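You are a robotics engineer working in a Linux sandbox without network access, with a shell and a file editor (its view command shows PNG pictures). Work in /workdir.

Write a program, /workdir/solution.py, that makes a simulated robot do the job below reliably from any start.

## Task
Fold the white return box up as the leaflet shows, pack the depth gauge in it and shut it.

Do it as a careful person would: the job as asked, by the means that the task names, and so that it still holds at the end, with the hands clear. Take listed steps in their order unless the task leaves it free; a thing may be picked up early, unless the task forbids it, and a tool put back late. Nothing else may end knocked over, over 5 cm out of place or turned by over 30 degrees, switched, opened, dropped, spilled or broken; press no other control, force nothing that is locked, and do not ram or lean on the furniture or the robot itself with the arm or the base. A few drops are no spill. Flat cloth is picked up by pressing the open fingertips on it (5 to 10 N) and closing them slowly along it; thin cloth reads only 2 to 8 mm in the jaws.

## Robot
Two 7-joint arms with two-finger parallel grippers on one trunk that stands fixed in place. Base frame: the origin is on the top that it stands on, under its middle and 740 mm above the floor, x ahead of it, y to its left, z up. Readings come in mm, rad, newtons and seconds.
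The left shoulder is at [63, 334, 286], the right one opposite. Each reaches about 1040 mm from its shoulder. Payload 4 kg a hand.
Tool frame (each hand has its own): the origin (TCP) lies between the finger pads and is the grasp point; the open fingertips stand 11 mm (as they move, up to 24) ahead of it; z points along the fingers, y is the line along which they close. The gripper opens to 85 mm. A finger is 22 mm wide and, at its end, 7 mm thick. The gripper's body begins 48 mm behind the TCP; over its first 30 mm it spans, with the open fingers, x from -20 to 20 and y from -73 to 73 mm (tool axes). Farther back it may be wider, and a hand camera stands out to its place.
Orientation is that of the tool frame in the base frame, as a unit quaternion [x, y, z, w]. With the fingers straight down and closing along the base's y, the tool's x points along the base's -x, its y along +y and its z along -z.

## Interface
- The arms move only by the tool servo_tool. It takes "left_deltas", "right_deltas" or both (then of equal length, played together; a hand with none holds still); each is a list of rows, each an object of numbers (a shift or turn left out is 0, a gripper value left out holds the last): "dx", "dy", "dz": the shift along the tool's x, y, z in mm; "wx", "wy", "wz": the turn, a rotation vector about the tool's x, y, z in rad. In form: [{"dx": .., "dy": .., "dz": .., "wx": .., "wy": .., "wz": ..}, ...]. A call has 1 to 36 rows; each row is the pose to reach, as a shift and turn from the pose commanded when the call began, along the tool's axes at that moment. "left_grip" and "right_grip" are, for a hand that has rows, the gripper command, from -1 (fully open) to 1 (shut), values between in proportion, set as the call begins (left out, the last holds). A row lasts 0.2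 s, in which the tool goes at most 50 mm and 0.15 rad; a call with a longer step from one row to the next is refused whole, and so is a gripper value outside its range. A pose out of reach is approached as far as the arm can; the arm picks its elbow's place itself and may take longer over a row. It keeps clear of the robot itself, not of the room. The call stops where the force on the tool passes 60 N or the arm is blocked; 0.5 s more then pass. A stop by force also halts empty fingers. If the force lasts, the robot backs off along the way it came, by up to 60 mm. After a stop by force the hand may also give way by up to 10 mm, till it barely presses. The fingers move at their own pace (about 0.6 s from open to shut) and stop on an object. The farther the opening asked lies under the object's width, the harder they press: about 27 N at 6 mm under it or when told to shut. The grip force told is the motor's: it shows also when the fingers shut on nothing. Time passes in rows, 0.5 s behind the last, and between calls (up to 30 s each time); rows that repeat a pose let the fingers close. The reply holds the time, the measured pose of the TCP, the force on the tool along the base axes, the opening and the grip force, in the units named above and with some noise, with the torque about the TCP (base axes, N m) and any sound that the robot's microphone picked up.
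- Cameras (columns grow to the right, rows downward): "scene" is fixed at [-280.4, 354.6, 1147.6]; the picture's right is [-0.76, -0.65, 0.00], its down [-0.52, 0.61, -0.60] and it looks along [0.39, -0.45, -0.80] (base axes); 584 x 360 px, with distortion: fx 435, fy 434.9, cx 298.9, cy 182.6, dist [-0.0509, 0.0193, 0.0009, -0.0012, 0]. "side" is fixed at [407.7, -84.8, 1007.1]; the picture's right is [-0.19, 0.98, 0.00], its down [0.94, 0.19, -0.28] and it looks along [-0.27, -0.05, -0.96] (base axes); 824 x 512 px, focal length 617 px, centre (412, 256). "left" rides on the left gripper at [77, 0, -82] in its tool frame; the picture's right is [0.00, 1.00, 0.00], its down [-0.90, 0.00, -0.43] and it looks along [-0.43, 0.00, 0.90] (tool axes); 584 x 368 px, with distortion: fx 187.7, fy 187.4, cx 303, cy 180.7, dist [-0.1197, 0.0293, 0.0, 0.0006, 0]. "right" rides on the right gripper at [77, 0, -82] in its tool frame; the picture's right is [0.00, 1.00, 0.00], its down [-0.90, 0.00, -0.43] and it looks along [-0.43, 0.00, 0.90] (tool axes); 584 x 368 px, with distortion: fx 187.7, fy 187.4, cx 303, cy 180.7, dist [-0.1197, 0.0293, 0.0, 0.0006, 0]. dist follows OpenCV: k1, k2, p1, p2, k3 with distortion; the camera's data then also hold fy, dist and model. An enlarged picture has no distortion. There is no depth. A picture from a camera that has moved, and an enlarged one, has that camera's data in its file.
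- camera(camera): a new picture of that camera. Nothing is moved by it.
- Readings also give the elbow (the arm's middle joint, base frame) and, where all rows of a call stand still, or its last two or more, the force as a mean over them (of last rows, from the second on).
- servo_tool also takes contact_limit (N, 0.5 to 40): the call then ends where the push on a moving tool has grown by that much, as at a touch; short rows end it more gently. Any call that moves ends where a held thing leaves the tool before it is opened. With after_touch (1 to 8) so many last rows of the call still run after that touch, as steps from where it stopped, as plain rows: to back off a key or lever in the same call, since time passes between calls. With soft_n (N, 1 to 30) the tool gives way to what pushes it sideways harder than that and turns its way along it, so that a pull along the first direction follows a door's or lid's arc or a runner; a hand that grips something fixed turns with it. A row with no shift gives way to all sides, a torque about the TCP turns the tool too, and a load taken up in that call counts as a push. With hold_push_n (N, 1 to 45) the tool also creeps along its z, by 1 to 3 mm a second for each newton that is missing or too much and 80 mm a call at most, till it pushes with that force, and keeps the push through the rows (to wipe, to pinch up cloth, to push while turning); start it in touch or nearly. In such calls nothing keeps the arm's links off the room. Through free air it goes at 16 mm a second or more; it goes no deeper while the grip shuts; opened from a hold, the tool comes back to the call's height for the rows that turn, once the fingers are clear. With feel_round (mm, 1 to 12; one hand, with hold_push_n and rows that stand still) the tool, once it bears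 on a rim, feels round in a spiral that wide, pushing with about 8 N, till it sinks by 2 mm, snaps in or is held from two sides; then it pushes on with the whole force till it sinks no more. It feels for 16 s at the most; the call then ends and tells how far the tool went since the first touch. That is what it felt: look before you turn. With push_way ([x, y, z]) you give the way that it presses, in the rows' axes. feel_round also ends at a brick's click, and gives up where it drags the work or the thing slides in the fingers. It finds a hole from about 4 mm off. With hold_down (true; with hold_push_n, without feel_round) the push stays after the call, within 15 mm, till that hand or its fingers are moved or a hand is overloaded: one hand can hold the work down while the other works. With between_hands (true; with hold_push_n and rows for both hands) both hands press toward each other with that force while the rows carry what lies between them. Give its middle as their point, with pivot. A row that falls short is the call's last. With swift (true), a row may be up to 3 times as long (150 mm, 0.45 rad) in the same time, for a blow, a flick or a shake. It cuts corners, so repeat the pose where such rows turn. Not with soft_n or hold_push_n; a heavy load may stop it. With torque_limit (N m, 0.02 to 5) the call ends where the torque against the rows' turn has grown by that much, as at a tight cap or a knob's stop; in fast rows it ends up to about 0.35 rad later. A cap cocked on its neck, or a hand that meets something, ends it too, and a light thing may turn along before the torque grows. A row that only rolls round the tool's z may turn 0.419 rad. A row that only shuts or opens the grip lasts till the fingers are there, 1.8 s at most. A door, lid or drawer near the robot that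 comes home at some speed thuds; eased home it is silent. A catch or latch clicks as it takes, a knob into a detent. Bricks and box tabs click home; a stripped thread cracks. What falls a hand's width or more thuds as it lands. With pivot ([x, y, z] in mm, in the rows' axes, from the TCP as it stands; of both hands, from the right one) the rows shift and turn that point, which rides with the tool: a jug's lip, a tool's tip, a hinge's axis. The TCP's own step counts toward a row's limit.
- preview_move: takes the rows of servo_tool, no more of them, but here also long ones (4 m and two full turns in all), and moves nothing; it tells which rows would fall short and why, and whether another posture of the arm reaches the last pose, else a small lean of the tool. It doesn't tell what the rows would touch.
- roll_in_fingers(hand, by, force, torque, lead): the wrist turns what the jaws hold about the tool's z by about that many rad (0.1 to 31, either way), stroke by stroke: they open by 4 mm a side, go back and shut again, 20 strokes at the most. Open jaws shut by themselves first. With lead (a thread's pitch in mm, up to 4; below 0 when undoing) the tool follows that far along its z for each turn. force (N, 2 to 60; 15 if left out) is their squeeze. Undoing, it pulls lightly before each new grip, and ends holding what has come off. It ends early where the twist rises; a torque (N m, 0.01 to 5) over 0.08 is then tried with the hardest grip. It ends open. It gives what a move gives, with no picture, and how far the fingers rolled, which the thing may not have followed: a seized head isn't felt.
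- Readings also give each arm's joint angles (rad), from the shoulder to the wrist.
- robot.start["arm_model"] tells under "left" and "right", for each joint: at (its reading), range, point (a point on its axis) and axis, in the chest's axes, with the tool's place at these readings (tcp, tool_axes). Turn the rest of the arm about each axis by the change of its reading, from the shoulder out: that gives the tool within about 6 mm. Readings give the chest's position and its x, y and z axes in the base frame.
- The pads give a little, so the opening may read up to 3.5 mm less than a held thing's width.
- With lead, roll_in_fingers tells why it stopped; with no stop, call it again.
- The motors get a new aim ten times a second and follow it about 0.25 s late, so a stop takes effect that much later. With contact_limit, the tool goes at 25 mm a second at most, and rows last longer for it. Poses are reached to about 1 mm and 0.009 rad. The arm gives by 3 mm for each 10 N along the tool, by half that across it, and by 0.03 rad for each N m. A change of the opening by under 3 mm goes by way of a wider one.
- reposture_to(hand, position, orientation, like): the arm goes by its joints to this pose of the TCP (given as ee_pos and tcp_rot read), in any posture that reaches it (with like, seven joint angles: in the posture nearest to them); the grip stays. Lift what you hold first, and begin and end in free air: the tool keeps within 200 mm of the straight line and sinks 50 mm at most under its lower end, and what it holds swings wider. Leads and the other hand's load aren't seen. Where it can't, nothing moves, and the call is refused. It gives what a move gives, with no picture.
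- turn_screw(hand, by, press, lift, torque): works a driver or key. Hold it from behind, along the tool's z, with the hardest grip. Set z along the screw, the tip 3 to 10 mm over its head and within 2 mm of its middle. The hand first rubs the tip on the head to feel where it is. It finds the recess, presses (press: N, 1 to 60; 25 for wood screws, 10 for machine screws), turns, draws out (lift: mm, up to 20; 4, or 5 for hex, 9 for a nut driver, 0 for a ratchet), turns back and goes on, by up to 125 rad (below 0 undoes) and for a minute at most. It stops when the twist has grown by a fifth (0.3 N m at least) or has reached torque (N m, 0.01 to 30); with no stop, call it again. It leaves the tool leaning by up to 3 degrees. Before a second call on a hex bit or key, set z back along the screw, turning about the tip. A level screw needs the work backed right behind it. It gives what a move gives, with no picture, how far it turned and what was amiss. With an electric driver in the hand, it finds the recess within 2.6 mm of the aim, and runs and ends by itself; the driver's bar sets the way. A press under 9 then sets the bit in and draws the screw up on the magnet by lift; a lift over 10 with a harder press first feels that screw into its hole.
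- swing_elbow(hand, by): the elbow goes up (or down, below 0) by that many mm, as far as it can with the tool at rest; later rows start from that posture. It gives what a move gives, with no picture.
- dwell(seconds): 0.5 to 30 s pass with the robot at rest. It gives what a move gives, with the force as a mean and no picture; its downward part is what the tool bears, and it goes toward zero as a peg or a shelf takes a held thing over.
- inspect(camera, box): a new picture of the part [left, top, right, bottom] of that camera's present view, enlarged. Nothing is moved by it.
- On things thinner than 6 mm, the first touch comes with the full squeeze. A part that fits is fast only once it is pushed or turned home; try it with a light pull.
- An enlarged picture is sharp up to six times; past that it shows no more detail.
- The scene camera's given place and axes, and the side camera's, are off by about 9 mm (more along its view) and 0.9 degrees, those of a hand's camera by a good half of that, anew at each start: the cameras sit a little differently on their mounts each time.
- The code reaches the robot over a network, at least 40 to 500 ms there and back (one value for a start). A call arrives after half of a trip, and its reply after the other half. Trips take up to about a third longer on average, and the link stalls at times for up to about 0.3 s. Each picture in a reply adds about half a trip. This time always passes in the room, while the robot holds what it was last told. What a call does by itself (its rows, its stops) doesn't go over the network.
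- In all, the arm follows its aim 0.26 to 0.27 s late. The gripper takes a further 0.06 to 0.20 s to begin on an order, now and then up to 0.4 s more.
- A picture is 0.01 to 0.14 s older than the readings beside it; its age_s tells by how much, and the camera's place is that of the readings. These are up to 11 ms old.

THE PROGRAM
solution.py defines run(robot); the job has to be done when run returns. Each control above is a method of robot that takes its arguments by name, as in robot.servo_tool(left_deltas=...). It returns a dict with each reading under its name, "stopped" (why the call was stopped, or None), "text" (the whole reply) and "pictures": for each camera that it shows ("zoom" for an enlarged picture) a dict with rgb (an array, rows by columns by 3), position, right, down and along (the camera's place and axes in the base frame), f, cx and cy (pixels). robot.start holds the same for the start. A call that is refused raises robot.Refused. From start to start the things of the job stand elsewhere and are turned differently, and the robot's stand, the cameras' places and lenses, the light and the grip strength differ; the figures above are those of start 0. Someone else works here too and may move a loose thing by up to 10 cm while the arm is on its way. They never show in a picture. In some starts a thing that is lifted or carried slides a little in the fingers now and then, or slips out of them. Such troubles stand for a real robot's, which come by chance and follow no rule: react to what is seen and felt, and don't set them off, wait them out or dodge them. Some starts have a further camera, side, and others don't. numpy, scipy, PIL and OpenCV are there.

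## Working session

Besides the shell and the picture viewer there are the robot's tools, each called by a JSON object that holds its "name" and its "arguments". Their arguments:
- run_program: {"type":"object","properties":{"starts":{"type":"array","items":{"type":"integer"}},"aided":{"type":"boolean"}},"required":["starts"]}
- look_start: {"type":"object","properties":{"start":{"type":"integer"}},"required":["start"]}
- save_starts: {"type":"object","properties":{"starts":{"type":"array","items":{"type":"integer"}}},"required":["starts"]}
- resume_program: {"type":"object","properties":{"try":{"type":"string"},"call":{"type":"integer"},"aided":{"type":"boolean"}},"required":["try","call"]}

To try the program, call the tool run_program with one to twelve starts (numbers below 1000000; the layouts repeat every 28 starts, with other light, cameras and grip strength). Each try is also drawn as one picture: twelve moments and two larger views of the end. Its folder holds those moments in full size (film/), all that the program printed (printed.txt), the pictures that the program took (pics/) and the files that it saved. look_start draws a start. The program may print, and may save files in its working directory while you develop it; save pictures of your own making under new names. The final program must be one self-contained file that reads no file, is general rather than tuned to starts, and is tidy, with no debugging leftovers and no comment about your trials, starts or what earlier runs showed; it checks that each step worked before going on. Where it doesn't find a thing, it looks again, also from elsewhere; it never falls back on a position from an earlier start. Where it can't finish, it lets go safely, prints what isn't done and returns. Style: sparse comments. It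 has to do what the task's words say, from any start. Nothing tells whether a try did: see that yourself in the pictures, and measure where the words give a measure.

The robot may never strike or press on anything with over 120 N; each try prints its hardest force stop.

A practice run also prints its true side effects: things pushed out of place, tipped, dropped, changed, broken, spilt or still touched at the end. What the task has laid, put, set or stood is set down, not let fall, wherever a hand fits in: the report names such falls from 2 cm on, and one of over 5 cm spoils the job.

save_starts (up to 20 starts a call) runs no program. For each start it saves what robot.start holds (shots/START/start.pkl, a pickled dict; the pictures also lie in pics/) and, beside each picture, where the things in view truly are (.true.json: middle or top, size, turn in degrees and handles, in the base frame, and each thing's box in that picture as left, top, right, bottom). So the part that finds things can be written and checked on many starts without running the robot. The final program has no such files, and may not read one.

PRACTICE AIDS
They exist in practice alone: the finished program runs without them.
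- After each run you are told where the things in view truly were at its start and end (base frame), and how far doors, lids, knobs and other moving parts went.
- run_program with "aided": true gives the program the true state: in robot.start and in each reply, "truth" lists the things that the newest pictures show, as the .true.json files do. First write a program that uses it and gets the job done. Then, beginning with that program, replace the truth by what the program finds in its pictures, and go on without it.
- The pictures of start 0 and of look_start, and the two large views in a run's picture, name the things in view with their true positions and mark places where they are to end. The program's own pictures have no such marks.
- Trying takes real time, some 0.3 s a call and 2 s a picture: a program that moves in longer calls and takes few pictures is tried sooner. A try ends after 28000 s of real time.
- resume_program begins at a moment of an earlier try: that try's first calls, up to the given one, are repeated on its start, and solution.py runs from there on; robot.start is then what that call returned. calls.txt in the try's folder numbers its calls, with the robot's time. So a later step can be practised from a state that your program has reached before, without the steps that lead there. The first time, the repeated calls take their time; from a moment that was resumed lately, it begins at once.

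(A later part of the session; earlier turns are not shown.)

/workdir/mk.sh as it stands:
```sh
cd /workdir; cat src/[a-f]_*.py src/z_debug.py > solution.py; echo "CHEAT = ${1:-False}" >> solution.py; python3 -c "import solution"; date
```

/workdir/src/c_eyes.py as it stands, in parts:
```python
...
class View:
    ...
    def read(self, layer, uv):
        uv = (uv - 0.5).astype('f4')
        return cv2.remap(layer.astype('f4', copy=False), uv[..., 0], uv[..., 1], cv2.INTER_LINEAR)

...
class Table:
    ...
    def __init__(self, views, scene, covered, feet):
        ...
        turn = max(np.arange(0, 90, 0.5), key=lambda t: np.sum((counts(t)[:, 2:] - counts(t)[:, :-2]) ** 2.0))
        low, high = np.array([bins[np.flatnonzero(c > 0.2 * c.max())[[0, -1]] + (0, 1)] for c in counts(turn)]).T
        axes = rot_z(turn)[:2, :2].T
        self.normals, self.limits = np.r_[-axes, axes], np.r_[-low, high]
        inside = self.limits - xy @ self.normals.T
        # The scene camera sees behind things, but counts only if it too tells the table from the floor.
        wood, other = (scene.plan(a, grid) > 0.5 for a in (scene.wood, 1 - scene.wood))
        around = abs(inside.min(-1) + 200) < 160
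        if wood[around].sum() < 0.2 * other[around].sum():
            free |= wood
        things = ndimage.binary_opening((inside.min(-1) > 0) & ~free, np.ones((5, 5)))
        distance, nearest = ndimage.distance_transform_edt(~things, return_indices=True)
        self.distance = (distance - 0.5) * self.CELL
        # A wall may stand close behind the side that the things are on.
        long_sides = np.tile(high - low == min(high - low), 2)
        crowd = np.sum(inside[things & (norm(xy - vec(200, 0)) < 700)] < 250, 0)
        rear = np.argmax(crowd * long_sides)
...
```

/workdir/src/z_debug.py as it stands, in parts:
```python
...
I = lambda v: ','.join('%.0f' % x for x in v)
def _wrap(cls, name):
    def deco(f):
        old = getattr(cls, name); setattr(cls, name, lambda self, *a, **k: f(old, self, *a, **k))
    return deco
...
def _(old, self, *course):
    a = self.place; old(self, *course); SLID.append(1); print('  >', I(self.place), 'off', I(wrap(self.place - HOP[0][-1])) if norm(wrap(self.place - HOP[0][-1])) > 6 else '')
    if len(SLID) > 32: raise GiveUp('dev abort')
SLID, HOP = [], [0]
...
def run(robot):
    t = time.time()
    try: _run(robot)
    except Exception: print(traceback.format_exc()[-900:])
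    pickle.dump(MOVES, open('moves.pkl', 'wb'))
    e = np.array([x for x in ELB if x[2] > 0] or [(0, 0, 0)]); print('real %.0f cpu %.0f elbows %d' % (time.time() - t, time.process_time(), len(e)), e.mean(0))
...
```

```bash
cd /workdir; sed -i 's/wood\[around\].sum() < 0.2 \* other/wood[around].sum() < 0.1 * other/' src/c_eyes.py; python3 - <<'EOF'
s = open('/workdir/src/z_debug.py').read()
s = s.replace('print(', 'dbg(').replace('np.set_dbg(', 'np.set_print(')
s = s.replace("def _wrap(cls, name):", """import builtins
def dbg(*a):
    with open('dbg.txt', 'a') as f: builtins.print(*a, file=f)
def print(*a):
    dbg('!!', *a); builtins.print(*a)
def _wrap(cls, name):""", 1)
s = s.replace("except Exception: dbg(", "except Exception: print(").replace("len(SLID) > 32", "len(SLID) > 60")
open('/workdir/src/z_debug.py', 'w').write(s)
EOF
bash mk.sh; df -h /workdir | tail -1; cat src/e_steps.py
```

```text
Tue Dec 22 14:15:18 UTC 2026
/dev/vda        252G  4.8G   77G   6% /


# ---------------------------------------------------------------- the steps

class Step:
    """leaves: {hinge: (usual, least)}, the angles at which the step leaves the hinges that it bends."""
    force = 32
    opening = 0
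    sequel = None  # a step that has to follow without the box being moved

    def __init__(self, name, leaves, stances, borne=()):
        self.name, self.leaves = name, leaves
        self.usual = {hinge: usual for hinge, (usual, _) in leaves.items()}
        self.choices = list(itertools.product(HANDS, stances))
        self.borne = vec(*[(x, y, 0) for x, y in ((0, 0), *borne)])
        self.before = self.after = {}
        self.failed_at = []

    def adapt(self, job):
        pass

    def margin(self, places):
        return np.inf

    def done(self, job):
        return all(job.angle(hinge) >= least for hinge, (_, least) in self.leaves.items())


def holds(point, heading, lean, sways=(0, 15, -15)):
    """Poses that press on the point, leaning away toward heading and swaying to its left."""
    c, s = cs(heading)
    return [[finger(point, heading, (lean * c - k * s, lean * s + k * c))] for k in sways]


class Fold(Step):
    """A closed finger prises a panel up by its free edge and bends it past upright, as card springs back."""

    def __init__(self, name, leaves, hinge, heading, length, bend, holders, borne=(), gap=6, lift=28):
        self.hinge, self.heading = vec(*hinge), heading
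        self.length, self.bend, self.start, self.lift = length, bend, length + gap, lift
        self.felt = False
        work = [self.pose(self.start, 0), self.bent(bend)]
        super().__init__(name, leaves, [Stance(work, hold) for hold in holders], borne)

    def pose(self, out, z):
        return finger((*(self.hinge + vec(*cs(self.heading)) * (out + 11)), z), self.heading)

    def lead(self, angle):
        return 0

    def bent(self, angle):
        (c, s), L, lap, z = cs(angle), self.length, 0.19 * self.length, 0.5 + self.lead(angle)
        if angle <= 90:
            return self.pose(L * c - 5 * min(1, 2 - angle / 45), z + L * s - lap)
        return self.pose((L - lap) * c + 1.5 * s - 1.5, z + (L - lap) * s - 1.5 * c)

    def prise(self, job, h):
        """Push against the edge and rise, so that friction takes the edge along; an edge that is up gives way."""
        L = self.length
        push = lambda: job.push(h)[:2] @ cs(self.heading)
        for preload in (16, 19, 22):
            out = L - 5
            job.go(h, [self.pose(self.start, -.3), self.pose(out, -.3)], step=3, hold=2)
            for _ in range(3):
                if push() < preload - 2:
                    out -= (preload - push()) * 0.5
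                    job.go(h, [self.pose(out, -.3)], step=3, hold=2)
            if push() < 7:
                return
            job.go(h, [self.pose(out - L * (1 - cs(t)[0]), L * cs(t)[1] + self.lead(t) / 2)
                       for t in range(0, self.lift + 1, 4)], hold=3)
            lifted = push() > 4
            job.go(h, [self.pose(self.start, L * cs(self.lift)[1] - 3), self.pose(self.start, .5)], step=8)
            if lifted:
                return
        raise Setback('the edge did not come up')

    def act(self, job, h, way):
        job.lower(h, self.pose(self.start, 6))
        held = job.arms.pose(OTHER[h])[0]
        self.prise(job, h)
        dragged = (job.arms.pose(OTHER[h])[0] - held) * (1, 1, 0)
        job.place = job.place + unit(dragged) * max(0, norm(dragged) - 1.5)
        arc = [self.bent(t) for t in np.linspace(11, self.bend, self.bend // 7)]
        job.go(h, [self.pose(self.start, .5), self.pose(self.length + 1, .5)] + arc, step=5, hold=6)
        self.felt = norm(job.push(h)) > 1.6
        job.go(h, arc[:5:-2] + [self.pose(self.start, self.length / 2)], step=10)
        if not self.felt:
            raise Setback('the finger lost the edge')

    def done(self, job):
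        return self.felt and super().done(job)


class CreaseTop(Fold):
    """Of the two close creases the nearer one gives, if the finger rises a little ahead of the edge."""

    def __init__(self, holders):
        super().__init__('crease of the top', {'top': (75, 48)}, (0, -TOP_Y), -90, INNER_END - TOP_Y, 148, holders,
                         [(-40, -100), (40, -100)], lift=44)

    def lead(self, angle):
        return np.interp(angle, (15, 40, 70, 100), (0, 9, 9, 0))


class Ears(Step):
    """A finger sweeps both ears of one side round, well past square."""

    def __init__(self, sx):
        self.sx, self.ears = sx, {sy: f'{SIDES[sx]} {end} ear' for sy, end in ((-1, 'front'), (1, 'back'))}
        work = [self.pose(sy, turn, z) for turn, z in ((-50, 7), (40, 7), (140, 7), (55, 60)) for sy in self.ears]
        super().__init__(f'{SIDES[sx]} ears', {ear: (82, 75) for ear in self.ears.values()},
                         [Stance(work, hold) for hold in holds((-45 * sx, 0, CARD), 90 + 90 * sx, 26)])

    def pose(self, sy, turn, z=7, off=14.3):
        c, s = cs(turn)
        return finger((self.sx * (82 - 32 * s + off * c), sy * (EAR_Y + 32 * c + off * s), z), 90 - 90 * self.sx)

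    def act(self, job, h, way):
        for sy, ear in self.ears.items():
            if job.angle(ear) < self.leaves[ear][1]:
                job.lower(h, self.pose(sy, -50, off=17))
                job.go(h, [self.pose(sy, t) for t in np.linspace(-40, 152, 14)], hold=8)
                job.go(h, [self.pose(sy, t) for t in np.linspace(137, 55, 6)] + [self.pose(sy, 55, 60)])


class RollIn(Step):
    """The outer finger stands the front wall up; the inner one rolls the top over and pinches the tabs home."""
    opening = 85
    thickness = 11.3

    def __init__(self, holders):
        super().__init__('inner wall', {'front': (89, 80), 'top': (82, 0), 'inner': (96, 0)}, [
            Stance([self.pose(way, -100, 25, 85, 30), self.pose(way, -63, 36, 60, 42), self.pose(way, -65, 35, 34, 15),
                    self.low(way, 11, 18)], hold, way)
            for way in (0, 180) for hold in holders])
        self.shut = False

    def pose(self, heading, y, z, opening, lean):
        c, s = cs(lean)
        middle = 0, y + c * opening / 2, z + s * opening / 2
        return tip_at(middle, tool(heading, (0, -lean)), (0, 0, finger_reach(opening)))

    def low(self, heading, z, opening):
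        """Leaning inward, a pinch lifts the tabs over the floor instead of wedging them into it."""
        return self.pose(heading, -63 - 0.14 * (41 - z), z, opening, -8)

    def pinch(self, job, h, way, x):
        """Rock the pinched wall till the tabs have crept to their slots; gives its thickness then."""
        along = lambda pose: [(pose[0] + vec(x, 0, 0), pose[1])]
        loose = along(self.pose(way, -74, 14, 60, -4))
        if x:
            job.go(h, loose, step=10, hold=1)
            job.go(h, along(self.low(way, 10, 31)), 31, hold=3)
        for _ in range(4):
            job.go(h, along(self.low(way, 11, 18)), 0, hold=6)
            job.go(h, along(self.pose(way, -63, 12, 12, 6)), turn=.04, hold=3)
            job.go(h, along(self.pose(way, -64, 7, 11, -3)), step=2, turn=.04, hold=3)
            thickness = job.arms.gap(h)
            if not self.thickness < thickness < 28:
                break
        job.go(h, loose, 60, hold=3)
        return thickness

    def act(self, job, h, way):
        pose = lambda *where: self.pose(way, *where)
        job.lower(h, pose(-100, 22, 85, 30))
        job.go(h, [pose(-85, 26, 85, 30), pose(-66, 35, 85, 30), pose(-66, 35, 85, 44)], step=6, hold=2)
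        for opening in (70, 56, 44, 34):
            job.go(h, [pose(-66, 35, opening, 44)], opening, hold=1)
        job.go(h, [pose(-66, 35, 34, 15), pose(-66, 34, 34, 0), pose(-65.4, 31, 34, -8)], step=3, turn=.06, hold=2)
        job.go(h, [self.low(way, 10, 31)], 31, step=3, hold=2)
        job.arms.heard = ''
        for x in (0, -35, 35):
            thickness = self.pinch(job, h, way, x)
            clicked = job.arms.heard.count('click') > 1
            if clicked or thickness > 15:
                break
        self.shut = thickness < (15 if clicked else self.thickness)
        job.go(h, [pose(-74, 50, 60, 0), pose(-100, 80, 60, 10)], step=12)

    def done(self, job):
        """Only the locked tabs keep the front wall upright, and with it the sides and their ears."""
        locked = self.shut and super().done(job)
        if locked:
            job.folds.update(self.usual, **{f'{side} {part}': 89 for side in HANDS for part in ('side', 'front ear')})
        return locked


def lid_point(x, along, inside, back, lid):
    """A point that rides on the lid: so far along it from its hinge, and so far to its inner side."""
    (c, s), (cb, sb) = cs(back + lid), cs(back)
    return vec(x, HALF_Y + BACK * cb + along * c - inside * s, CARD / 2 + BACK * sb + along * s + inside * c)


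def behind_lid(x, back, lid, opening=0, gap=0):
    """The fingers against the lid's far edge while it leans back, and on its face once it leans forward."""
    face, edge = (lid_point(x, a, -1.5, back, lid) for a in (84, 114))
    point = x, max(face[1], edge[1]) + gap, min(face[2], edge[2] - 23.5)
    return tip_at(point, tool(90), (-11, 0, finger_reach(opening)))


class LiftLid(Step):
    """The lid is lifted by a wing, which bends the back wall's hinge."""
    force = 25
    opening = 40

    def __init__(self):
        super().__init__('lid off the table', {'back': (24, 13), 'lid': (0, -90)}, [
            Stance([self.pose(sx, angle) for angle in (0, 20, 40, 60)], hold, sx)
            for sx in SIDES for hold in holds((0, -15, CARD), -90, 24, (-15 * sx, 0))], [(0, 130)])

    def pose(self, sx, angle):
        return finger(lid_point(sx * 78, 49, 10.5, angle, 0), 90, (0, 35 - angle))

    def act(self, job, h, sx):
        job.lower(h, self.pose(sx, 0))
        job.go(h, [self.pose(sx, 0)], 0, hold=3)
        job.go(h, [self.pose(sx, t) for t in range(5, 61, 5)], hold=8)
        job.go(h, [self.pose(sx, t) for t in range(55, 29, -5)], hold=1)
        job.go(h, [self.pose(sx, 30)], 40, hold=2)


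class RaiseBack(Step):
    """A finger pushes the lid from behind till the back wall stands and the lid tips forward."""
    force = 13

    def __init__(self):
        work = [behind_lid(0, 20, 5, gap=15), behind_lid(0, 50, 30), behind_lid(0, 90, 46)]
        super().__init__('back wall', {'back': (47, 36), 'lid': (22, -10)},
                         [Stance(work, hold) for hold in holds((0, -66, 41), -90, 33, (0, 20, -20))], [(0, -97)])

    def act(self, job, h, way):
        start = job.angle('back'), job.angle('lid')
        job.lower(h, behind_lid(0, *start, gap=15))
        job.go(h, [behind_lid(0, *a) for a in np.linspace(start, (80, 15), 14)], step=10)
        job.go(h, [behind_lid(0, 90, t) for t in (15, 25, 35, 46)], step=6, hold=6)
        release = [behind_lid(0, *a) for a in np.linspace((90, 35), (45, 22), 5)]
        job.go(h, release + [behind_lid(0, 40, 20, gap=10)], step=12)


class Pack(Step):
    """The gauge is carried low to the box, over the wall, and set down on its floor."""
    force = 0

    def __init__(self):
        super().__init__('depth gauge', {}, [Stance([gauge_pose((0, -5, way), GRASP_Z, 0)], []) for way in (0, 180)])
        self.either, self.gauge = self.choices, None

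    def adapt(self, job):
        takers = job.planner.takers(job.gauge, job.rim())
        self.choices, self.gauge = [choice for choice in self.either if choice[0] in takers], job.gauge

    def margin(self, places):
        """The box faces the gauge, which then need not go round the lid."""
        return 54 - abs(wrap(bearing(self.gauge - places) - places[:, 2] + 90)) / 2

    def act(self, job, h, way):
        spot = place_points(job.place, vec((0, -5, 0)))[0, :2]
        job.carry_gauge([vec(*spot, job.place[2] + turn) for turn in (0, 180)], boxed=True)

    def done(self, job):
        if not job.spot_gauge(job.views, 180):
            job.seek_gauge()
        corners = place_points(job.gauge, GAUGE / 2 * [(a, b, 0) for a in (-1, 1) for b in (-1, 1)])
        job.packed = all((abs(box_pose(job.place, (p, np.eye(3)))[0][:2] - (0, 8)) < (76, 56)).all() for p in corners)
        return job.packed


class TuckWings(Step):
    """One hand holds the lid half shut; then both hands press the wings in and lower it between the walls."""
    force = 13
    opening = 85
    half = 37

    def __init__(self):
        stances = [Stance([behind_lid(58 * sx, 45, 25, 85, 10), self.block(sx, self.half, 21, 102),
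                           self.block(sx, 58, 21, 74), self.block(sx, 68, -3, 86)],
                          [finger((-55 * sx, -58, 47), 90 + 90 * sx, (-25 * sx, -12)), self.prod(sx, self.half, 108),
                           self.prod(sx, 58, 74), self.prod(sx, 58, 115)], sx)
                   for sx in SIDES]
        super().__init__('wings', {'back': (89, 76), 'lid': (54, 42), 'left wing': (85, 0), 'right wing': (85, 0)},
                         stances, [(-70, -105), (70, -105)])

    def block(self, sx, lid, depth, x):
        """Open fingers, one on the lid's back and one that deep beside its edge at x."""
        low = lid_point(sx * x, 80, depth - 1.5, 88, lid)
        high = lid_point(sx * (x - np.sqrt(85 ** 2 - depth ** 2)), 80, -1.5, 88, lid)
        y = unit(low - high) * sx
        z = unit(y * y[2] - vec(0, 0, 1))
        return tip_at((low + high) / 2, np.stack([np.cross(y, z), y, z], 1), (-11, 0, finger_reach(85)))

    def prod(self, sx, lid, x):
        """Shut fingers beside the other wing."""
        return tip_at(lid_point(-sx * x, 80, 20, 88, lid), tool(90 + 90 * sx, (-20 * sx, 0)), (-11, 0, 24))

    def act(self, job, h, sx):
        g, half, start = OTHER[h], self.half, (job.angle('back'), job.angle('lid'))

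        def both(lids, x):
            job.go_both({h: [self.block(sx, lid, 21, x) for lid in lids], g: [self.prod(sx, lid, x) for lid in lids]},
                        step=3, hold=2)

        job.lower(h, behind_lid(58 * sx, *start, 85, 15))
        job.go(h, [behind_lid(58 * sx, *a, 85) for a in np.linspace(start, (76, 28), 8)], step=10)
        job.go(h, [self.block(sx, *where, 102) for where in ((half - 8, 0), (half, 0), (half, 21))], step=6, hold=2)
        # A light touch on each wing keeps the box from creeping once it is no longer held down.
        job.go(h, [self.block(sx, half, 21, 88)], step=3, hold=2)
        p, R = job.local(g)
        job.go(g, [(p + (0, 0, 12), R)], step=4)
        job.go(g, [(p + (-55 * sx, 0, 18), R), self.prod(sx, half, 108)], step=12, hold=1)
        job.go(g, [self.prod(sx, half, 88)], step=4, hold=1)
        both([half], 74)
        for lids in ((43, 48), (53, 58)):
            both(lids, 74)
            if job.push(h)[2] + job.push(g)[2] > 14:
                raise Setback('a wing stands on the wall')
        both([58], 86)
        job.go(g, [self.prod(sx, 58, 100), raised(self.prod(sx, 58, 115), 10)], step=8)
        job.go(h, [self.block(sx, lid, -3, 86) for lid in (58, 64, 68)], step=4, hold=2)
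        job.go(h, [self.block(sx, 50, -8, 86)], step=4, hold=1)

    def done(self, job):
        """A wing left outside the wall would stand at its crease's own angle."""
        seen = lambda wing, angle: job.eyes.support(job.views, job.place, {**job.folds, wing: angle}, [wing])
        tucked = super().done(job) and all(seen(f'{side} wing', 60) < seen(f'{side} wing', 85) + 20 for side in HANDS)
        if tucked:
            job.folds.update({f'{side} {part}': 86 for side in HANDS for part in ('wing', 'back ear')})
        return tucked


class TuckFlap(Step):
    """One finger bends the flap in and stands on the front wall to guide it; the other presses the lid home."""
    force = 0

    def __init__(self):
        stances = []
        for sway in (0, 15, -15):
            R = tool(-90, (sway, -20))
            stances.append(Stance([self.on_lid(87, tilt) for tilt in (40, 12, -4)],
                                  [self.on_flap(R, 87, 23, 70, 14), self.guide(R, -47, 46), self.guide(R, -85, 70)], R))
        super().__init__('flap and lid', {'back': (90, 83), 'lid': (91, 78), 'flap': (88, 45)}, stances)
        self.presses = 0

    def on_lid(self, back, tilt):
        return tip_at(lid_point(0, 58, -1.5, back, 180 - back - tilt), tool(90, (0, 30)), (11, 0, 24))

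    def guide(self, R, y, z):
        return tip_at((0, y, z), R, (-11, 0, 24))

    def on_flap(self, R, back, tilt, bend, gap=0):
        """The finger's corner on the flap's outer face, and above the wall, with the lid at that tilt from level."""
        hinge, (c, s) = lid_point(0, FLAP_Y - LID_Y, 0, back, 180 - back - tilt), cs(bend - tilt)
        return self.guide(R, *(hinge + min(23, (hinge[2] - 51) / s) * vec(0, -c, -s) + (1.5 + gap) * vec(0, -s, c))[1:])

    def tilt(self, job):
        return 180 - job.angle('back') - job.angle('lid')

    def tuck(self, job, h, R):
        g, back, bend, tilt = OTHER[h], job.angle('back'), min(job.angle('flap'), 70), min(self.tilt(job), 23)
        job.go(h, [self.on_lid(back, t) for t in (tilt + 7, tilt)], step=4, hold=2)
        job.lower(g, self.on_flap(R, back, tilt, bend, 14))
        job.folds['lid'] = 180 - back - tilt
        job.glance()
        bending = [self.on_flap(R, job.angle('back'), tilt, b) for b in np.linspace(bend, 95, 4)]
        job.go(g, bending + [self.guide(R, -47, 53)], step=3, hold=2)
        job.go(g, [self.guide(R, -47, 43)], step=3, hold=2)
        job.go(h, [self.on_lid(88, t) for t in np.linspace(tilt, 9.5, 4)], step=2, hold=3)
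        job.go(g, [self.guide(R, -47, 50), self.guide(R, -62, 53), self.guide(R, -85, 70)], step=6, hold=2)

    def act(self, job, h, R):
        job.lower(h, self.on_lid(job.angle('back'), self.tilt(job) + 10))
        if self.tilt(job) > 9:
            self.tuck(job, h, R)
        job.go(h, [self.on_lid(89, 7)], step=2, hold=2)
        if job.push(h)[2] > 9:
            raise Setback('the flap stands on the wall')
        job.go(h, [self.on_lid(91, 0)], step=2, hold=3)
        job.go(h, [self.on_lid(91, -5)], step=2, hold=10)
        gave = job.push(h)[2] < 16
        job.go(h, [self.on_lid(91, 10)], step=3)
        if not gave:
            raise Setback('something is in the way of the lid')
        self.presses += 1

    def done(self, job):
        return super().done(job) and self.tilt(job) < (-90, 4, 9)[min(self.presses, 2)]


def chain(steps, folds):
    for step in steps:
        step.before = folds
        step.after = folds = {**folds, **step.usual}


def leaflet():
    """The steps in their order; the top, wings and flap are creased while they still lie flat."""
    front_holds = holds((0, 42, CARD), 90, 24)
    steps = [Fold(f'{side} side',
                  {f'{side} side': (82, -90), f'{side} front ear': (-28, -90), f'{side} back ear': (-28, -90)},
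                  (sx * HALF_X, 0), 90 - 90 * sx, WALL, 166, holds((-45 * sx, 0, CARD), 90 + 90 * sx, 24))
             for sx, side in SIDES.items()]
    steps += [Ears(-1), Ears(1),
              CreaseTop(front_holds),
              Fold('front wall', {'front': (43, -90), 'top': (69, -90)}, (0, -HALF_Y), -90, WALL + 1.5, 85,
                   front_holds, gap=24),
              RollIn(holds((0, 42, CARD), 90, 28))]
    steps += [Fold(f'crease of the {side} wing', {f'{side} wing': (58, -90)},
                   (sx * WING_X, 150), 90 - 90 * sx, WING, 118,
                   holds((-42 * sx, 150, CARD), 90 + 90 * sx, 20), [(-60, 190), (60, 190), (-60, 110), (60, 110)])
              for sx, side in SIDES.items()]
    steps += [Fold('crease of the flap', {'flap': (69, -90)}, (0, FLAP_Y), 90, 31, 130, holds((0, 128, CARD), -90, 30),
                   [(-40, 205), (40, 205)]),
              LiftLid(), RaiseBack(), Pack(), TuckWings(), TuckFlap()]
    steps[-2].sequel = steps[-1]
    chain(steps, {})
    return steps
```

{"name": "run_program", "arguments": {"starts": [135,123,73,74,75,76,77,78,79,80,81,82], "aided": true}}

```text
start 135: the program ran to its end; ended at 1152 s after 529 calls; force stops 0; side effects: none; picture: runs/081_start135/film.png
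truly, at the start (base frame, mm): white return box middle [172.0, -115.0, 2.0], turned 113.0 degrees; depth gauge middle [68.0, 121.0, 10.0], turned 154.0 degrees; white return box inside top [171.0, -116.0, 3.0], turned 113.0 degrees; white return box inner wall middle [289.0, -66.0, 2.0], turned to 0.0 degrees (shut 90.0, open 0.0); white return box wall top middle [268.0, -75.0, 2.0], turned to -0.0 degrees (shut 90.0, open 0.0); white return box front wall middle [247.0, -84.0, 2.0], turned to -0.0 degrees (shut 90.0, open 0.0); white return box right front ear middle [209.0, 10.0, 2.0], turned to -0.0 degrees (shut 90.0, open 0.0)
truly, at the end (base frame, mm): white return box middle [254.0, 36.0, 2.0], turned -21.0 degrees; depth gauge middle [253.0, 38.0, 13.0], turned 159.0 degrees; white return box inside top [254.0, 38.0, 3.0], turned -21.0 degrees; white return box lid middle [256.0, 41.0, 39.0], turned to 91.2 degrees (shut 90.0, open 0.0); white return box wall top middle [233.0, -18.0, 41.0], turned to 89.6 degrees (shut 90.0, open 0.0); white return box back wall middle [276.0, 94.0, 21.0], turned to 90.6 degrees (shut 90.0, open 0.0); white return box lid flap middle [235.0, -12.0, 22.0], turned to 89.1 degrees (shut 90.0, open 0.0); white return box inner wall middle [234.0, -15.0, 21.0], turned to 89.4 degrees (shut 90.0, open 0.0); white return box right lid wing middle [327.0, 11.0, 25.0], turned to 87.0 degrees (shut 90.0, open 0.0); white return box front wall middle [231.0, -21.0, 21.0], turned to 89.2 degrees (shut 90.0, open 0.0); white return box left lid wing middle [182.0, 67.0, 25.0], turned to 87.0 degrees (shut 90.0, open 0.0); white return box right back ear middle [330.0, 69.0, 21.0], turned to 90.0 degrees (shut 90.0, open 0.0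); white return box right side middle [330.0, 7.0, 21.0], turned to 89.1 degrees (shut 90.0, open 0.0); white return box left back ear middle [219.0, 112.0, 21.0], turned to 90.0 degrees (shut 90.0, open 0.0); white return box right front ear middle [286.0, -39.0, 21.0], turned to 89.5 degrees (shut 90.0, open 0.0); white return box left side middle [178.0, 66.0, 21.0], turned to 89.1 degrees (shut 90.0, open 0.0)
truly, parts that move: white return box inner wall turns from 90 (shut) to 0 (open) degrees: 0 at the start, 0 to 111.1 on the way, 89.4 at the end; white return box wall top turns from 90 (shut) to 0 (open) degrees: -0 at the start, -0 to 140.5 on the way, 89.6 at the end; white return box front wall turns from 90 (shut) to 0 (open) degrees: -0 at the start, -0 to 90.7 on the way, 89.2 at the end; white return box right front ear turns from 90 (shut) to 0 (open) degrees: -0 at the start, -71.8 to 150.7 on the way, 89.5 at the end; white return box left front ear turns from 90 (shut) to 0 (open) degrees: -0 at the start, -71 to 150.7 on the way, 89.5 at the end; white return box left side turns from 90 (shut) to 0 (open) degrees: 0 at the start, 0 to 158.6 on the way, 89.1 at the end; white return box left back ear turns from 90 (shut) to 0 (open) degrees: 0 at the start, -71 to 151.1 on the way, 90 at the end; white return box back wall turns from 90 (shut) to 0 (open) degrees: -0 at the start, -0.3 to 90.7 on the way, 90.6 at the end
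The box is folded, packed and shut.

start 123: the program ran to its end; ended at 2242 s after 1045 calls; force stops 0; side effects: none; picture: runs/081_start123/film.png
truly, at the start (base frame, mm): white return box middle [240.0, -339.0, 2.0], turned -57.0 degrees; depth gauge middle [477.0, -412.0, 10.0], turned 79.0 degrees; white return box inside top [242.0, -338.0, 3.0], turned -57.0 degrees; leaflet middle [531.0, -110.0, 133.0], turned -44.0 degrees; white return box left lid wing middle [323.0, -174.0, 2.0], turned to 0.0 degrees (shut 90.0, open 0.0); white return box right back ear middle [363.0, -378.0, 2.0], turned to 0.0 degrees (shut 90.0, open 0.0); white return box right lid wing middle [424.0, -327.0, 2.0], turned to 0.0 degrees (shut 90.0, open 0.0); white return box right side middle [296.0, -423.0, 2.0], turned to 0.0 degrees (shut 90.0, open 0.0); white return box lid flap middle [431.0, -212.0, 2.0], turned to 0.0 degrees (shut 90.0, open 0.0); white return box left back ear middle [252.0, -210.0, 2.0], turned to 0.0 degrees (shut 90.0, open 0.0); white return box lid middle [371.0, -252.0, 2.0], turned to -0.0 degrees (shut 90.0, open 0.0); white return box back wall middle [308.0, -294.0, 2.0], turned to -0.0 degrees (shut 90.0, open 0.0); white return box right front ear middle [227.0, -468.0, 2.0], turned to -0.0 degrees (shut 90.0, open 0.0); white return box left side middle [184.0, -254.0, 2.0], turned to 0.0 degrees (shut 90.0, open 0.0); white return box front wall middle [172.0, -383.0, 2.0], turned to -0.0 degrees (shut 90.0, open 0.0); white return box wall top middle [153.0, -396.0, 2.0], turned to -0.0 degrees (shut 90.0, open 0.0)
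truly, at the end (base frame, mm): white return box middle [369.0, -262.0, 2.0], turned 69.0 degrees; depth gauge middle [369.0, -257.0, 13.0], turned 69.0 degrees; white return box inside top [368.0, -262.0, 3.0], turned 69.0 degrees; white return box lid middle [365.0, -261.0, 40.0], turned to 89.6 degrees (shut 90.0, open 0.0); white return box wall top middle [424.0, -283.0, 41.0], turned to 87.4 degrees (shut 90.0, open 0.0); white return box lid flap middle [417.0, -280.0, 25.0], turned to 90.7 degrees (shut 90.0, open 0.0); white return box back wall middle [312.0, -241.0, 21.0], turned to 90.6 degrees (shut 90.0, open 0.0); white return box inner wall middle [420.0, -282.0, 22.0], turned to 91.6 degrees (shut 90.0, open 0.0); white return box right lid wing middle [395.0, -189.0, 26.0], turned to 86.9 degrees (shut 90.0, open 0.0); white return box front wall middle [427.0, -284.0, 21.0], turned to 89.2 degrees (shut 90.0, open 0.0); white return box left lid wing middle [340.0, -334.0, 26.0], turned to 86.9 degrees (shut 90.0, open 0.0); white return box right back ear middle [336.0, -186.0, 21.0], turned to 90.0 degrees (shut 90.0, open 0.0); white return box right side middle [398.0, -186.0, 21.0], turned to 88.8 degrees (shut 90.0, open 0.0); white return box left back ear middle [294.0, -298.0, 21.0], turned to 90.0 degrees (shut 90.0, open 0.0); white return box right front ear middle [444.0, -229.0, 21.0], turned to 89.5 degrees (shut 90.0, open 0.0); white return box left side middle [340.0, -339.0, 21.0], turned to 88.8 degrees (shut 90.0, open 0.0)
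truly, parts that move: white return box left lid wing turns from 90 (shut) to 0 (open) degrees: 0 at the start, 0 to 112.6 on the way, 86.9 at the end; white return box right back ear turns from 90 (shut) to 0 (open) degrees: 0 at the start, -54.4 to 148.2 on the way, 90 at the end; white return box right lid wing turns from 90 (shut) to 0 (open) degrees: 0 at the start, 0 to 113.6 on the way, 86.9 at the end; white return box right side turns from 90 (shut) to 0 (open) degrees: 0 at the start, 0 to 154.1 on the way, 88.8 at the end; white return box lid flap turns from 90 (shut) to 0 (open) degrees: 0 at the start, -0.1 to 130 on the way, 90.7 at the end; white return box left back ear turns from 90 (shut) to 0 (open) degrees: 0 at the start, -34.1 to 150.8 on the way, 90 at the end; white return box lid turns from 90 (shut) to 0 (open) degrees: -0 at the start, -0.5 to 89.6 on the way, 89.6 at the end; white return box back wall turns from 90 (shut) to 0 (open) degrees: -0 at the start, -0.2 to 90.7 on the way, 90.6 at the end
left side: stopped in row 7 (right hand): the force on the tool changed by as much as was asked; the commanded pose now lies on the row's line, as far along as the tool got
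left side: the gauge has slid in the fingers and touches the table
left side: the box could not be brought to a good place
left side: the box could not be brought to a good place
The box is folded, packed and shut.

start 73: the program ran to its end; ended at 1220 s after 478 calls; force stops 0; side effects: none; picture: runs/081_start73/film.png
truly, at the start (base frame, mm): white return box middle [173.0, -65.0, 2.0], turned 143.0 degrees; depth gauge middle [131.0, 129.0, 10.0], turned 55.0 degrees; white return box inside top [172.0, -66.0, 3.0], turned 143.0 degrees; white return box left front ear middle [303.0, -60.0, 2.0], turned to -0.0 degrees (shut 90.0, open 0.0); white return box left side middle [254.0, -126.0, 2.0], turned to 0.0 degrees (shut 90.0, open 0.0); white return box left back ear middle [205.0, -190.0, 2.0], turned to 0.0 degrees (shut 90.0, open 0.0); white return box inner wall middle [250.0, 36.0, 2.0], turned to 0.0 degrees (shut 90.0, open 0.0); white return box front wall middle [222.0, 0.0, 2.0], turned to -0.0 degrees (shut 90.0, open 0.0); white return box wall top middle [236.0, 18.0, 2.0], turned to -0.0 degrees (shut 90.0, open 0.0); white return box left lid wing middle [149.0, -247.0, 2.0], turned to 0.0 degrees (shut 90.0, open 0.0); white return box back wall middle [124.0, -130.0, 2.0], turned to -0.0 degrees (shut 90.0, open 0.0)
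truly, at the end (base frame, mm): white return box middle [250.0, 34.0, 2.0], turned -21.0 degrees; depth gauge middle [248.0, 30.0, 13.0], turned -20.0 degrees; white return box inside top [251.0, 35.0, 3.0], turned -21.0 degrees; white return box lid middle [252.0, 38.0, 38.0], turned to 92.1 degrees (shut 90.0, open 0.0); white return box wall top middle [229.0, -21.0, 41.0], turned to 85.2 degrees (shut 90.0, open 0.0); white return box back wall middle [273.0, 91.0, 21.0], turned to 90.6 degrees (shut 90.0, open 0.0); white return box inner wall middle [231.0, -17.0, 22.0], turned to 93.7 degrees (shut 90.0, open 0.0); white return box lid flap middle [232.0, -14.0, 20.0], turned to 88.2 degrees (shut 90.0, open 0.0); white return box front wall middle [228.0, -24.0, 21.0], turned to 89.2 degrees (shut 90.0, open 0.0); white return box right lid wing middle [324.0, 8.0, 24.0], turned to 87.0 degrees (shut 90.0, open 0.0); white return box left lid wing middle [179.0, 65.0, 24.0], turned to 87.0 degrees (shut 90.0, open 0.0); white return box right back ear middle [327.0, 67.0, 21.0], turned to 90.0 degrees (shut 90.0, open 0.0); white return box left back ear middle [216.0, 110.0, 21.0], turned to 90.0 degrees (shut 90.0, open 0.0); white return box right side middle [327.0, 4.0, 21.0], turned to 89.3 degrees (shut 90.0, open 0.0); white return box left side middle [174.0, 63.0, 21.0], turned to 89.3 degrees (shut 90.0, open 0.0); white return box right front ear middle [283.0, -41.0, 21.0], turned to 89.5 degrees (shut 90.0, open 0.0)
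truly, parts that move: white return box left front ear turns from 90 (shut) to 0 (open) degrees: -0 at the start, -71.5 to 151.2 on the way, 89.5 at the end; white return box left side turns from 90 (shut) to 0 (open) degrees: 0 at the start, 0 to 158.8 on the way, 89.3 at the end; white return box left back ear turns from 90 (shut) to 0 (open) degrees: 0 at the start, -71.4 to 150.5 on the way, 90 at the end; white return box inner wall turns from 90 (shut) to 0 (open) degrees: 0 at the start, 0 to 109.4 on the way, 93.7 at the end; white return box front wall turns from 90 (shut) to 0 (open) degrees: -0 at the start, -0 to 90.7 on the way, 89.2 at the end; white return box wall top turns from 90 (shut) to 0 (open) degrees: -0 at the start, -0 to 140.7 on the way, 85.2 at the end; white return box left lid wing turns from 90 (shut) to 0 (open) degrees: 0 at the start, 0 to 116.9 on the way, 87 at the end; white return box back wall turns from 90 (shut) to 0 (open) degrees: -0 at the start, -0.3 to 90.7 on the way, 90.6 at the end
The box is folded, packed and shut.

start 74: the program ran to its end; ended at 1030 s after 458 calls; force stops 0; side effects: none; picture: runs/081_start74/film.png
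truly, at the start (base frame, mm): white return box middle [214.0, -99.0, 2.0], turned 86.0 degrees; depth gauge middle [235.0, 80.0, 10.0], turned -135.0 degrees; white return box inside top [212.0, -99.0, 3.0], turned 86.0 degrees; white return box right front ear middle [303.0, -5.0, 2.0], turned to -0.0 degrees (shut 90.0, open 0.0); white return box left front ear middle [289.0, -206.0, 2.0], turned to -0.0 degrees (shut 90.0, open 0.0); white return box inner wall middle [340.0, -108.0, 2.0], turned to -0.0 degrees (shut 90.0, open 0.0); white return box wall top middle [318.0, -107.0, 2.0], turned to -0.0 degrees (shut 90.0, open 0.0); white return box front wall middle [295.0, -105.0, 2.0], turned to -0.0 degrees (shut 90.0, open 0.0); white return box right side middle [221.0, 2.0, 2.0], turned to 0.0 degrees (shut 90.0, open 0.0); white return box left side middle [206.0, -200.0, 2.0], turned to 0.0 degrees (shut 90.0, open 0.0); white return box right back ear middle [141.0, 7.0, 2.0], turned to 0.0 degrees (shut 90.0, open 0.0)
truly, at the end (base frame, mm): white return box middle [255.0, 35.0, 2.0], turned -20.0 degrees; depth gauge middle [253.0, 35.0, 13.0], turned 163.0 degrees; white return box inside top [255.0, 37.0, 3.0], turned -20.0 degrees; white return box lid middle [256.0, 40.0, 38.0], turned to 91.6 degrees (shut 90.0, open 0.0); white return box wall top middle [234.0, -20.0, 41.0], turned to 84.5 degrees (shut 90.0, open 0.0); white return box back wall middle [276.0, 93.0, 21.0], turned to 90.6 degrees (shut 90.0, open 0.0); white return box lid flap middle [237.0, -13.0, 21.0], turned to 88.7 degrees (shut 90.0, open 0.0); white return box inner wall middle [235.0, -16.0, 22.0], turned to 94.4 degrees (shut 90.0, open 0.0); white return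 box front wall middle [233.0, -23.0, 21.0], turned to 89.2 degrees (shut 90.0, open 0.0); white return box right lid wing middle [328.0, 10.0, 24.0], turned to 87.0 degrees (shut 90.0, open 0.0); white return box left lid wing middle [183.0, 65.0, 24.0], turned to 87.0 degrees (shut 90.0, open 0.0); white return box right back ear middle [331.0, 69.0, 21.0], turned to 90.0 degrees (shut 90.0, open 0.0); white return box left back ear middle [219.0, 111.0, 21.0], turned to 90.0 degrees (shut 90.0, open 0.0); white return box right side middle [331.0, 7.0, 21.0], turned to 89.2 degrees (shut 90.0, open 0.0); white return box left side middle [178.0, 64.0, 21.0], turned to 89.2 degrees (shut 90.0, open 0.0); white return box right front ear middle [288.0, -40.0, 21.0], turned to 89.5 degrees (shut 90.0, open 0.0)
truly, parts that move: white return box right front ear turns from 90 (shut) to 0 (open) degrees: -0 at the start, -73.1 to 151.3 on the way, 89.5 at the end; white return box left front ear turns from 90 (shut) to 0 (open) degrees: -0 at the start, -69.5 to 149.5 on the way, 89.5 at the end; white return box inner wall turns from 90 (shut) to 0 (open) degrees: -0 at the start, -0 to 109.4 on the way, 94.4 at the end; white return box wall top turns from 90 (shut) to 0 (open) degrees: -0 at the start, -0 to 136.5 on the way, 84.5 at the end; white return box front wall turns from 90 (shut) to 0 (open) degrees: -0 at the start, -0 to 90.7 on the way, 89.2 at the end; white return box right side turns from 90 (shut) to 0 (open) degrees: 0 at the start, 0 to 159.2 on the way, 89.2 at the end; white return box left side turns from 90 (shut) to 0 (open) degrees: 0 at the start, -0.1 to 158.3 on the way, 89.2 at the end; white return box right back ear turns from 90 (shut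) to 0 (open) degrees: 0 at the start, -73.1 to 148.9 on the way, 90 at the end
The box is folded, packed and shut.

start 75: the program ran to its end; ended at 880 s after 439 calls; force stops 0; side effects: none; picture: runs/081_start75/film.png
truly, at the start (base frame, mm): white return box middle [159.0, -108.0, 2.0], turned 52.0 degrees; depth gauge middle [152.0, 104.0, 10.0], turned -115.0 degrees; white return box inside top [158.0, -107.0, 3.0], turned 52.0 degrees; white return box inner wall middle [259.0, -186.0, 2.0], turned to 0.0 degrees (shut 90.0, open 0.0); white return box wall top middle [241.0, -172.0, 2.0], turned to -0.0 degrees (shut 90.0, open 0.0); white return box right front ear middle [286.0, -79.0, 2.0], turned to -0.0 degrees (shut 90.0, open 0.0); white return box front wall middle [223.0, -158.0, 2.0], turned to -0.0 degrees (shut 90.0, open 0.0); white return box right side middle [221.0, -28.0, 2.0], turned to 0.0 degrees (shut 90.0, open 0.0); white return box left front ear middle [161.0, -238.0, 2.0], turned to -0.0 degrees (shut 90.0, open 0.0); white return box right back ear middle [158.0, 21.0, 2.0], turned to 0.0 degrees (shut 90.0, open 0.0); white return box left side middle [96.0, -187.0, 2.0], turned to 0.0 degrees (shut 90.0, open 0.0)
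truly, at the end (base frame, mm): white return box middle [296.0, -9.0, 2.0], turned -11.0 degrees; depth gauge middle [292.0, -15.0, 13.0], turned 169.0 degrees; white return box inside top [297.0, -7.0, 3.0], turned -11.0 degrees; white return box lid middle [297.0, -4.0, 39.0], turned to 91.3 degrees (shut 90.0, open 0.0); white return box wall top middle [285.0, -66.0, 41.0], turned to 84.5 degrees (shut 90.0, open 0.0); white return box back wall middle [308.0, 51.0, 21.0], turned to 90.6 degrees (shut 90.0, open 0.0); white return box lid flap middle [286.0, -59.0, 21.0], turned to 89.0 degrees (shut 90.0, open 0.0); white return box inner wall middle [286.0, -63.0, 22.0], turned to 94.4 degrees (shut 90.0, open 0.0); white return box right lid wing middle [373.0, -21.0, 24.0], turned to 87.0 degrees (shut 90.0, open 0.0); white return box front wall middle [285.0, -70.0, 21.0], turned to 89.2 degrees (shut 90.0, open 0.0); white return box left lid wing middle [220.0, 8.0, 24.0], turned to 87.0 degrees (shut 90.0, open 0.0); white return box right back ear middle [366.0, 37.0, 21.0], turned to 90.0 degrees (shut 90.0, open 0.0); white return box left back ear middle [249.0, 60.0, 21.0], turned to 90.0 degrees (shut 90.0, open 0.0); white return box right side middle [377.0, -24.0, 21.0], turned to 89.1 degrees (shut 90.0, open 0.0); white return box left side middle [216.0, 7.0, 21.0], turned to 89.1 degrees (shut 90.0, open 0.0); white return box right front ear middle [342.0, -77.0, 21.0], turned to 89.5 degrees (shut 90.0, open 0.0)
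truly, parts that move: white return box inner wall turns from 90 (shut) to 0 (open) degrees: 0 at the start, 0 to 107.5 on the way, 94.4 at the end; white return box wall top turns from 90 (shut) to 0 (open) degrees: -0 at the start, -0 to 138.7 on the way, 84.5 at the end; white return box right front ear turns from 90 (shut) to 0 (open) degrees: -0 at the start, -69.3 to 150.8 on the way, 89.5 at the end; white return box front wall turns from 90 (shut) to 0 (open) degrees: -0 at the start, -0 to 90.8 on the way, 89.2 at the end; white return box right side turns from 90 (shut) to 0 (open) degrees: 0 at the start, -0.1 to 158.2 on the way, 89.1 at the end; white return box left front ear turns from 90 (shut) to 0 (open) degrees: -0 at the start, -71.8 to 153.3 on the way, 89.5 at the end; white return box right back ear turns from 90 (shut) to 0 (open) degrees: 0 at the start, -69.3 to 150.1 on the way, 90 at the end; white return box left side turns from 90 (shut) to 0 (open) degrees: 0 at the start, 0 to 158.8 on the way, 89.1 at the end
The box is folded, packed and shut.

start 76: the program ran to its end; ended at 901 s after 420 calls; force stops 0; side effects: none; picture: runs/081_start76/film.png
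truly, at the start (base frame, mm): white return box middle [494.0, 324.0, 2.0], turned 138.0 degrees; depth gauge middle [735.0, 380.0, 10.0], turned 127.0 degrees; white return box inside top [492.0, 323.0, 3.0], turned 138.0 degrees; leaflet middle [299.0, 518.0, 133.0], turned 27.0 degrees; white return box right front ear middle [474.0, 453.0, 2.0], turned to -0.0 degrees (shut 90.0, open 0.0); white return box lid flap middle [341.0, 154.0, 2.0], turned to 0.0 degrees (shut 90.0, open 0.0); white return box inner wall middle [578.0, 418.0, 2.0], turned to 0.0 degrees (shut 90.0, open 0.0); white return box left lid wing middle [455.0, 144.0, 2.0], turned to 0.0 degrees (shut 90.0, open 0.0); white return box wall top middle [563.0, 401.0, 2.0], turned to -0.0 degrees (shut 90.0, open 0.0); white return box right side middle [418.0, 392.0, 2.0], turned to 0.0 degrees (shut 90.0, open 0.0); white return box front wall middle [548.0, 384.0, 2.0], turned to -0.0 degrees (shut 90.0, open 0.0); white return box lid middle [388.0, 207.0, 2.0], turned to -0.0 degrees (shut 90.0, open 0.0); white return box left back ear middle [515.0, 197.0, 2.0], turned to 0.0 degrees (shut 90.0, open 0.0); white return box right back ear middle [365.0, 331.0, 2.0], turned to 0.0 degrees (shut 90.0, open 0.0); white return box back wall middle [439.0, 263.0, 2.0], turned to -0.0 degrees (shut 90.0, open 0.0); white return box right lid wing middle [319.0, 266.0, 2.0], turned to 0.0 degrees (shut 90.0, open 0.0)
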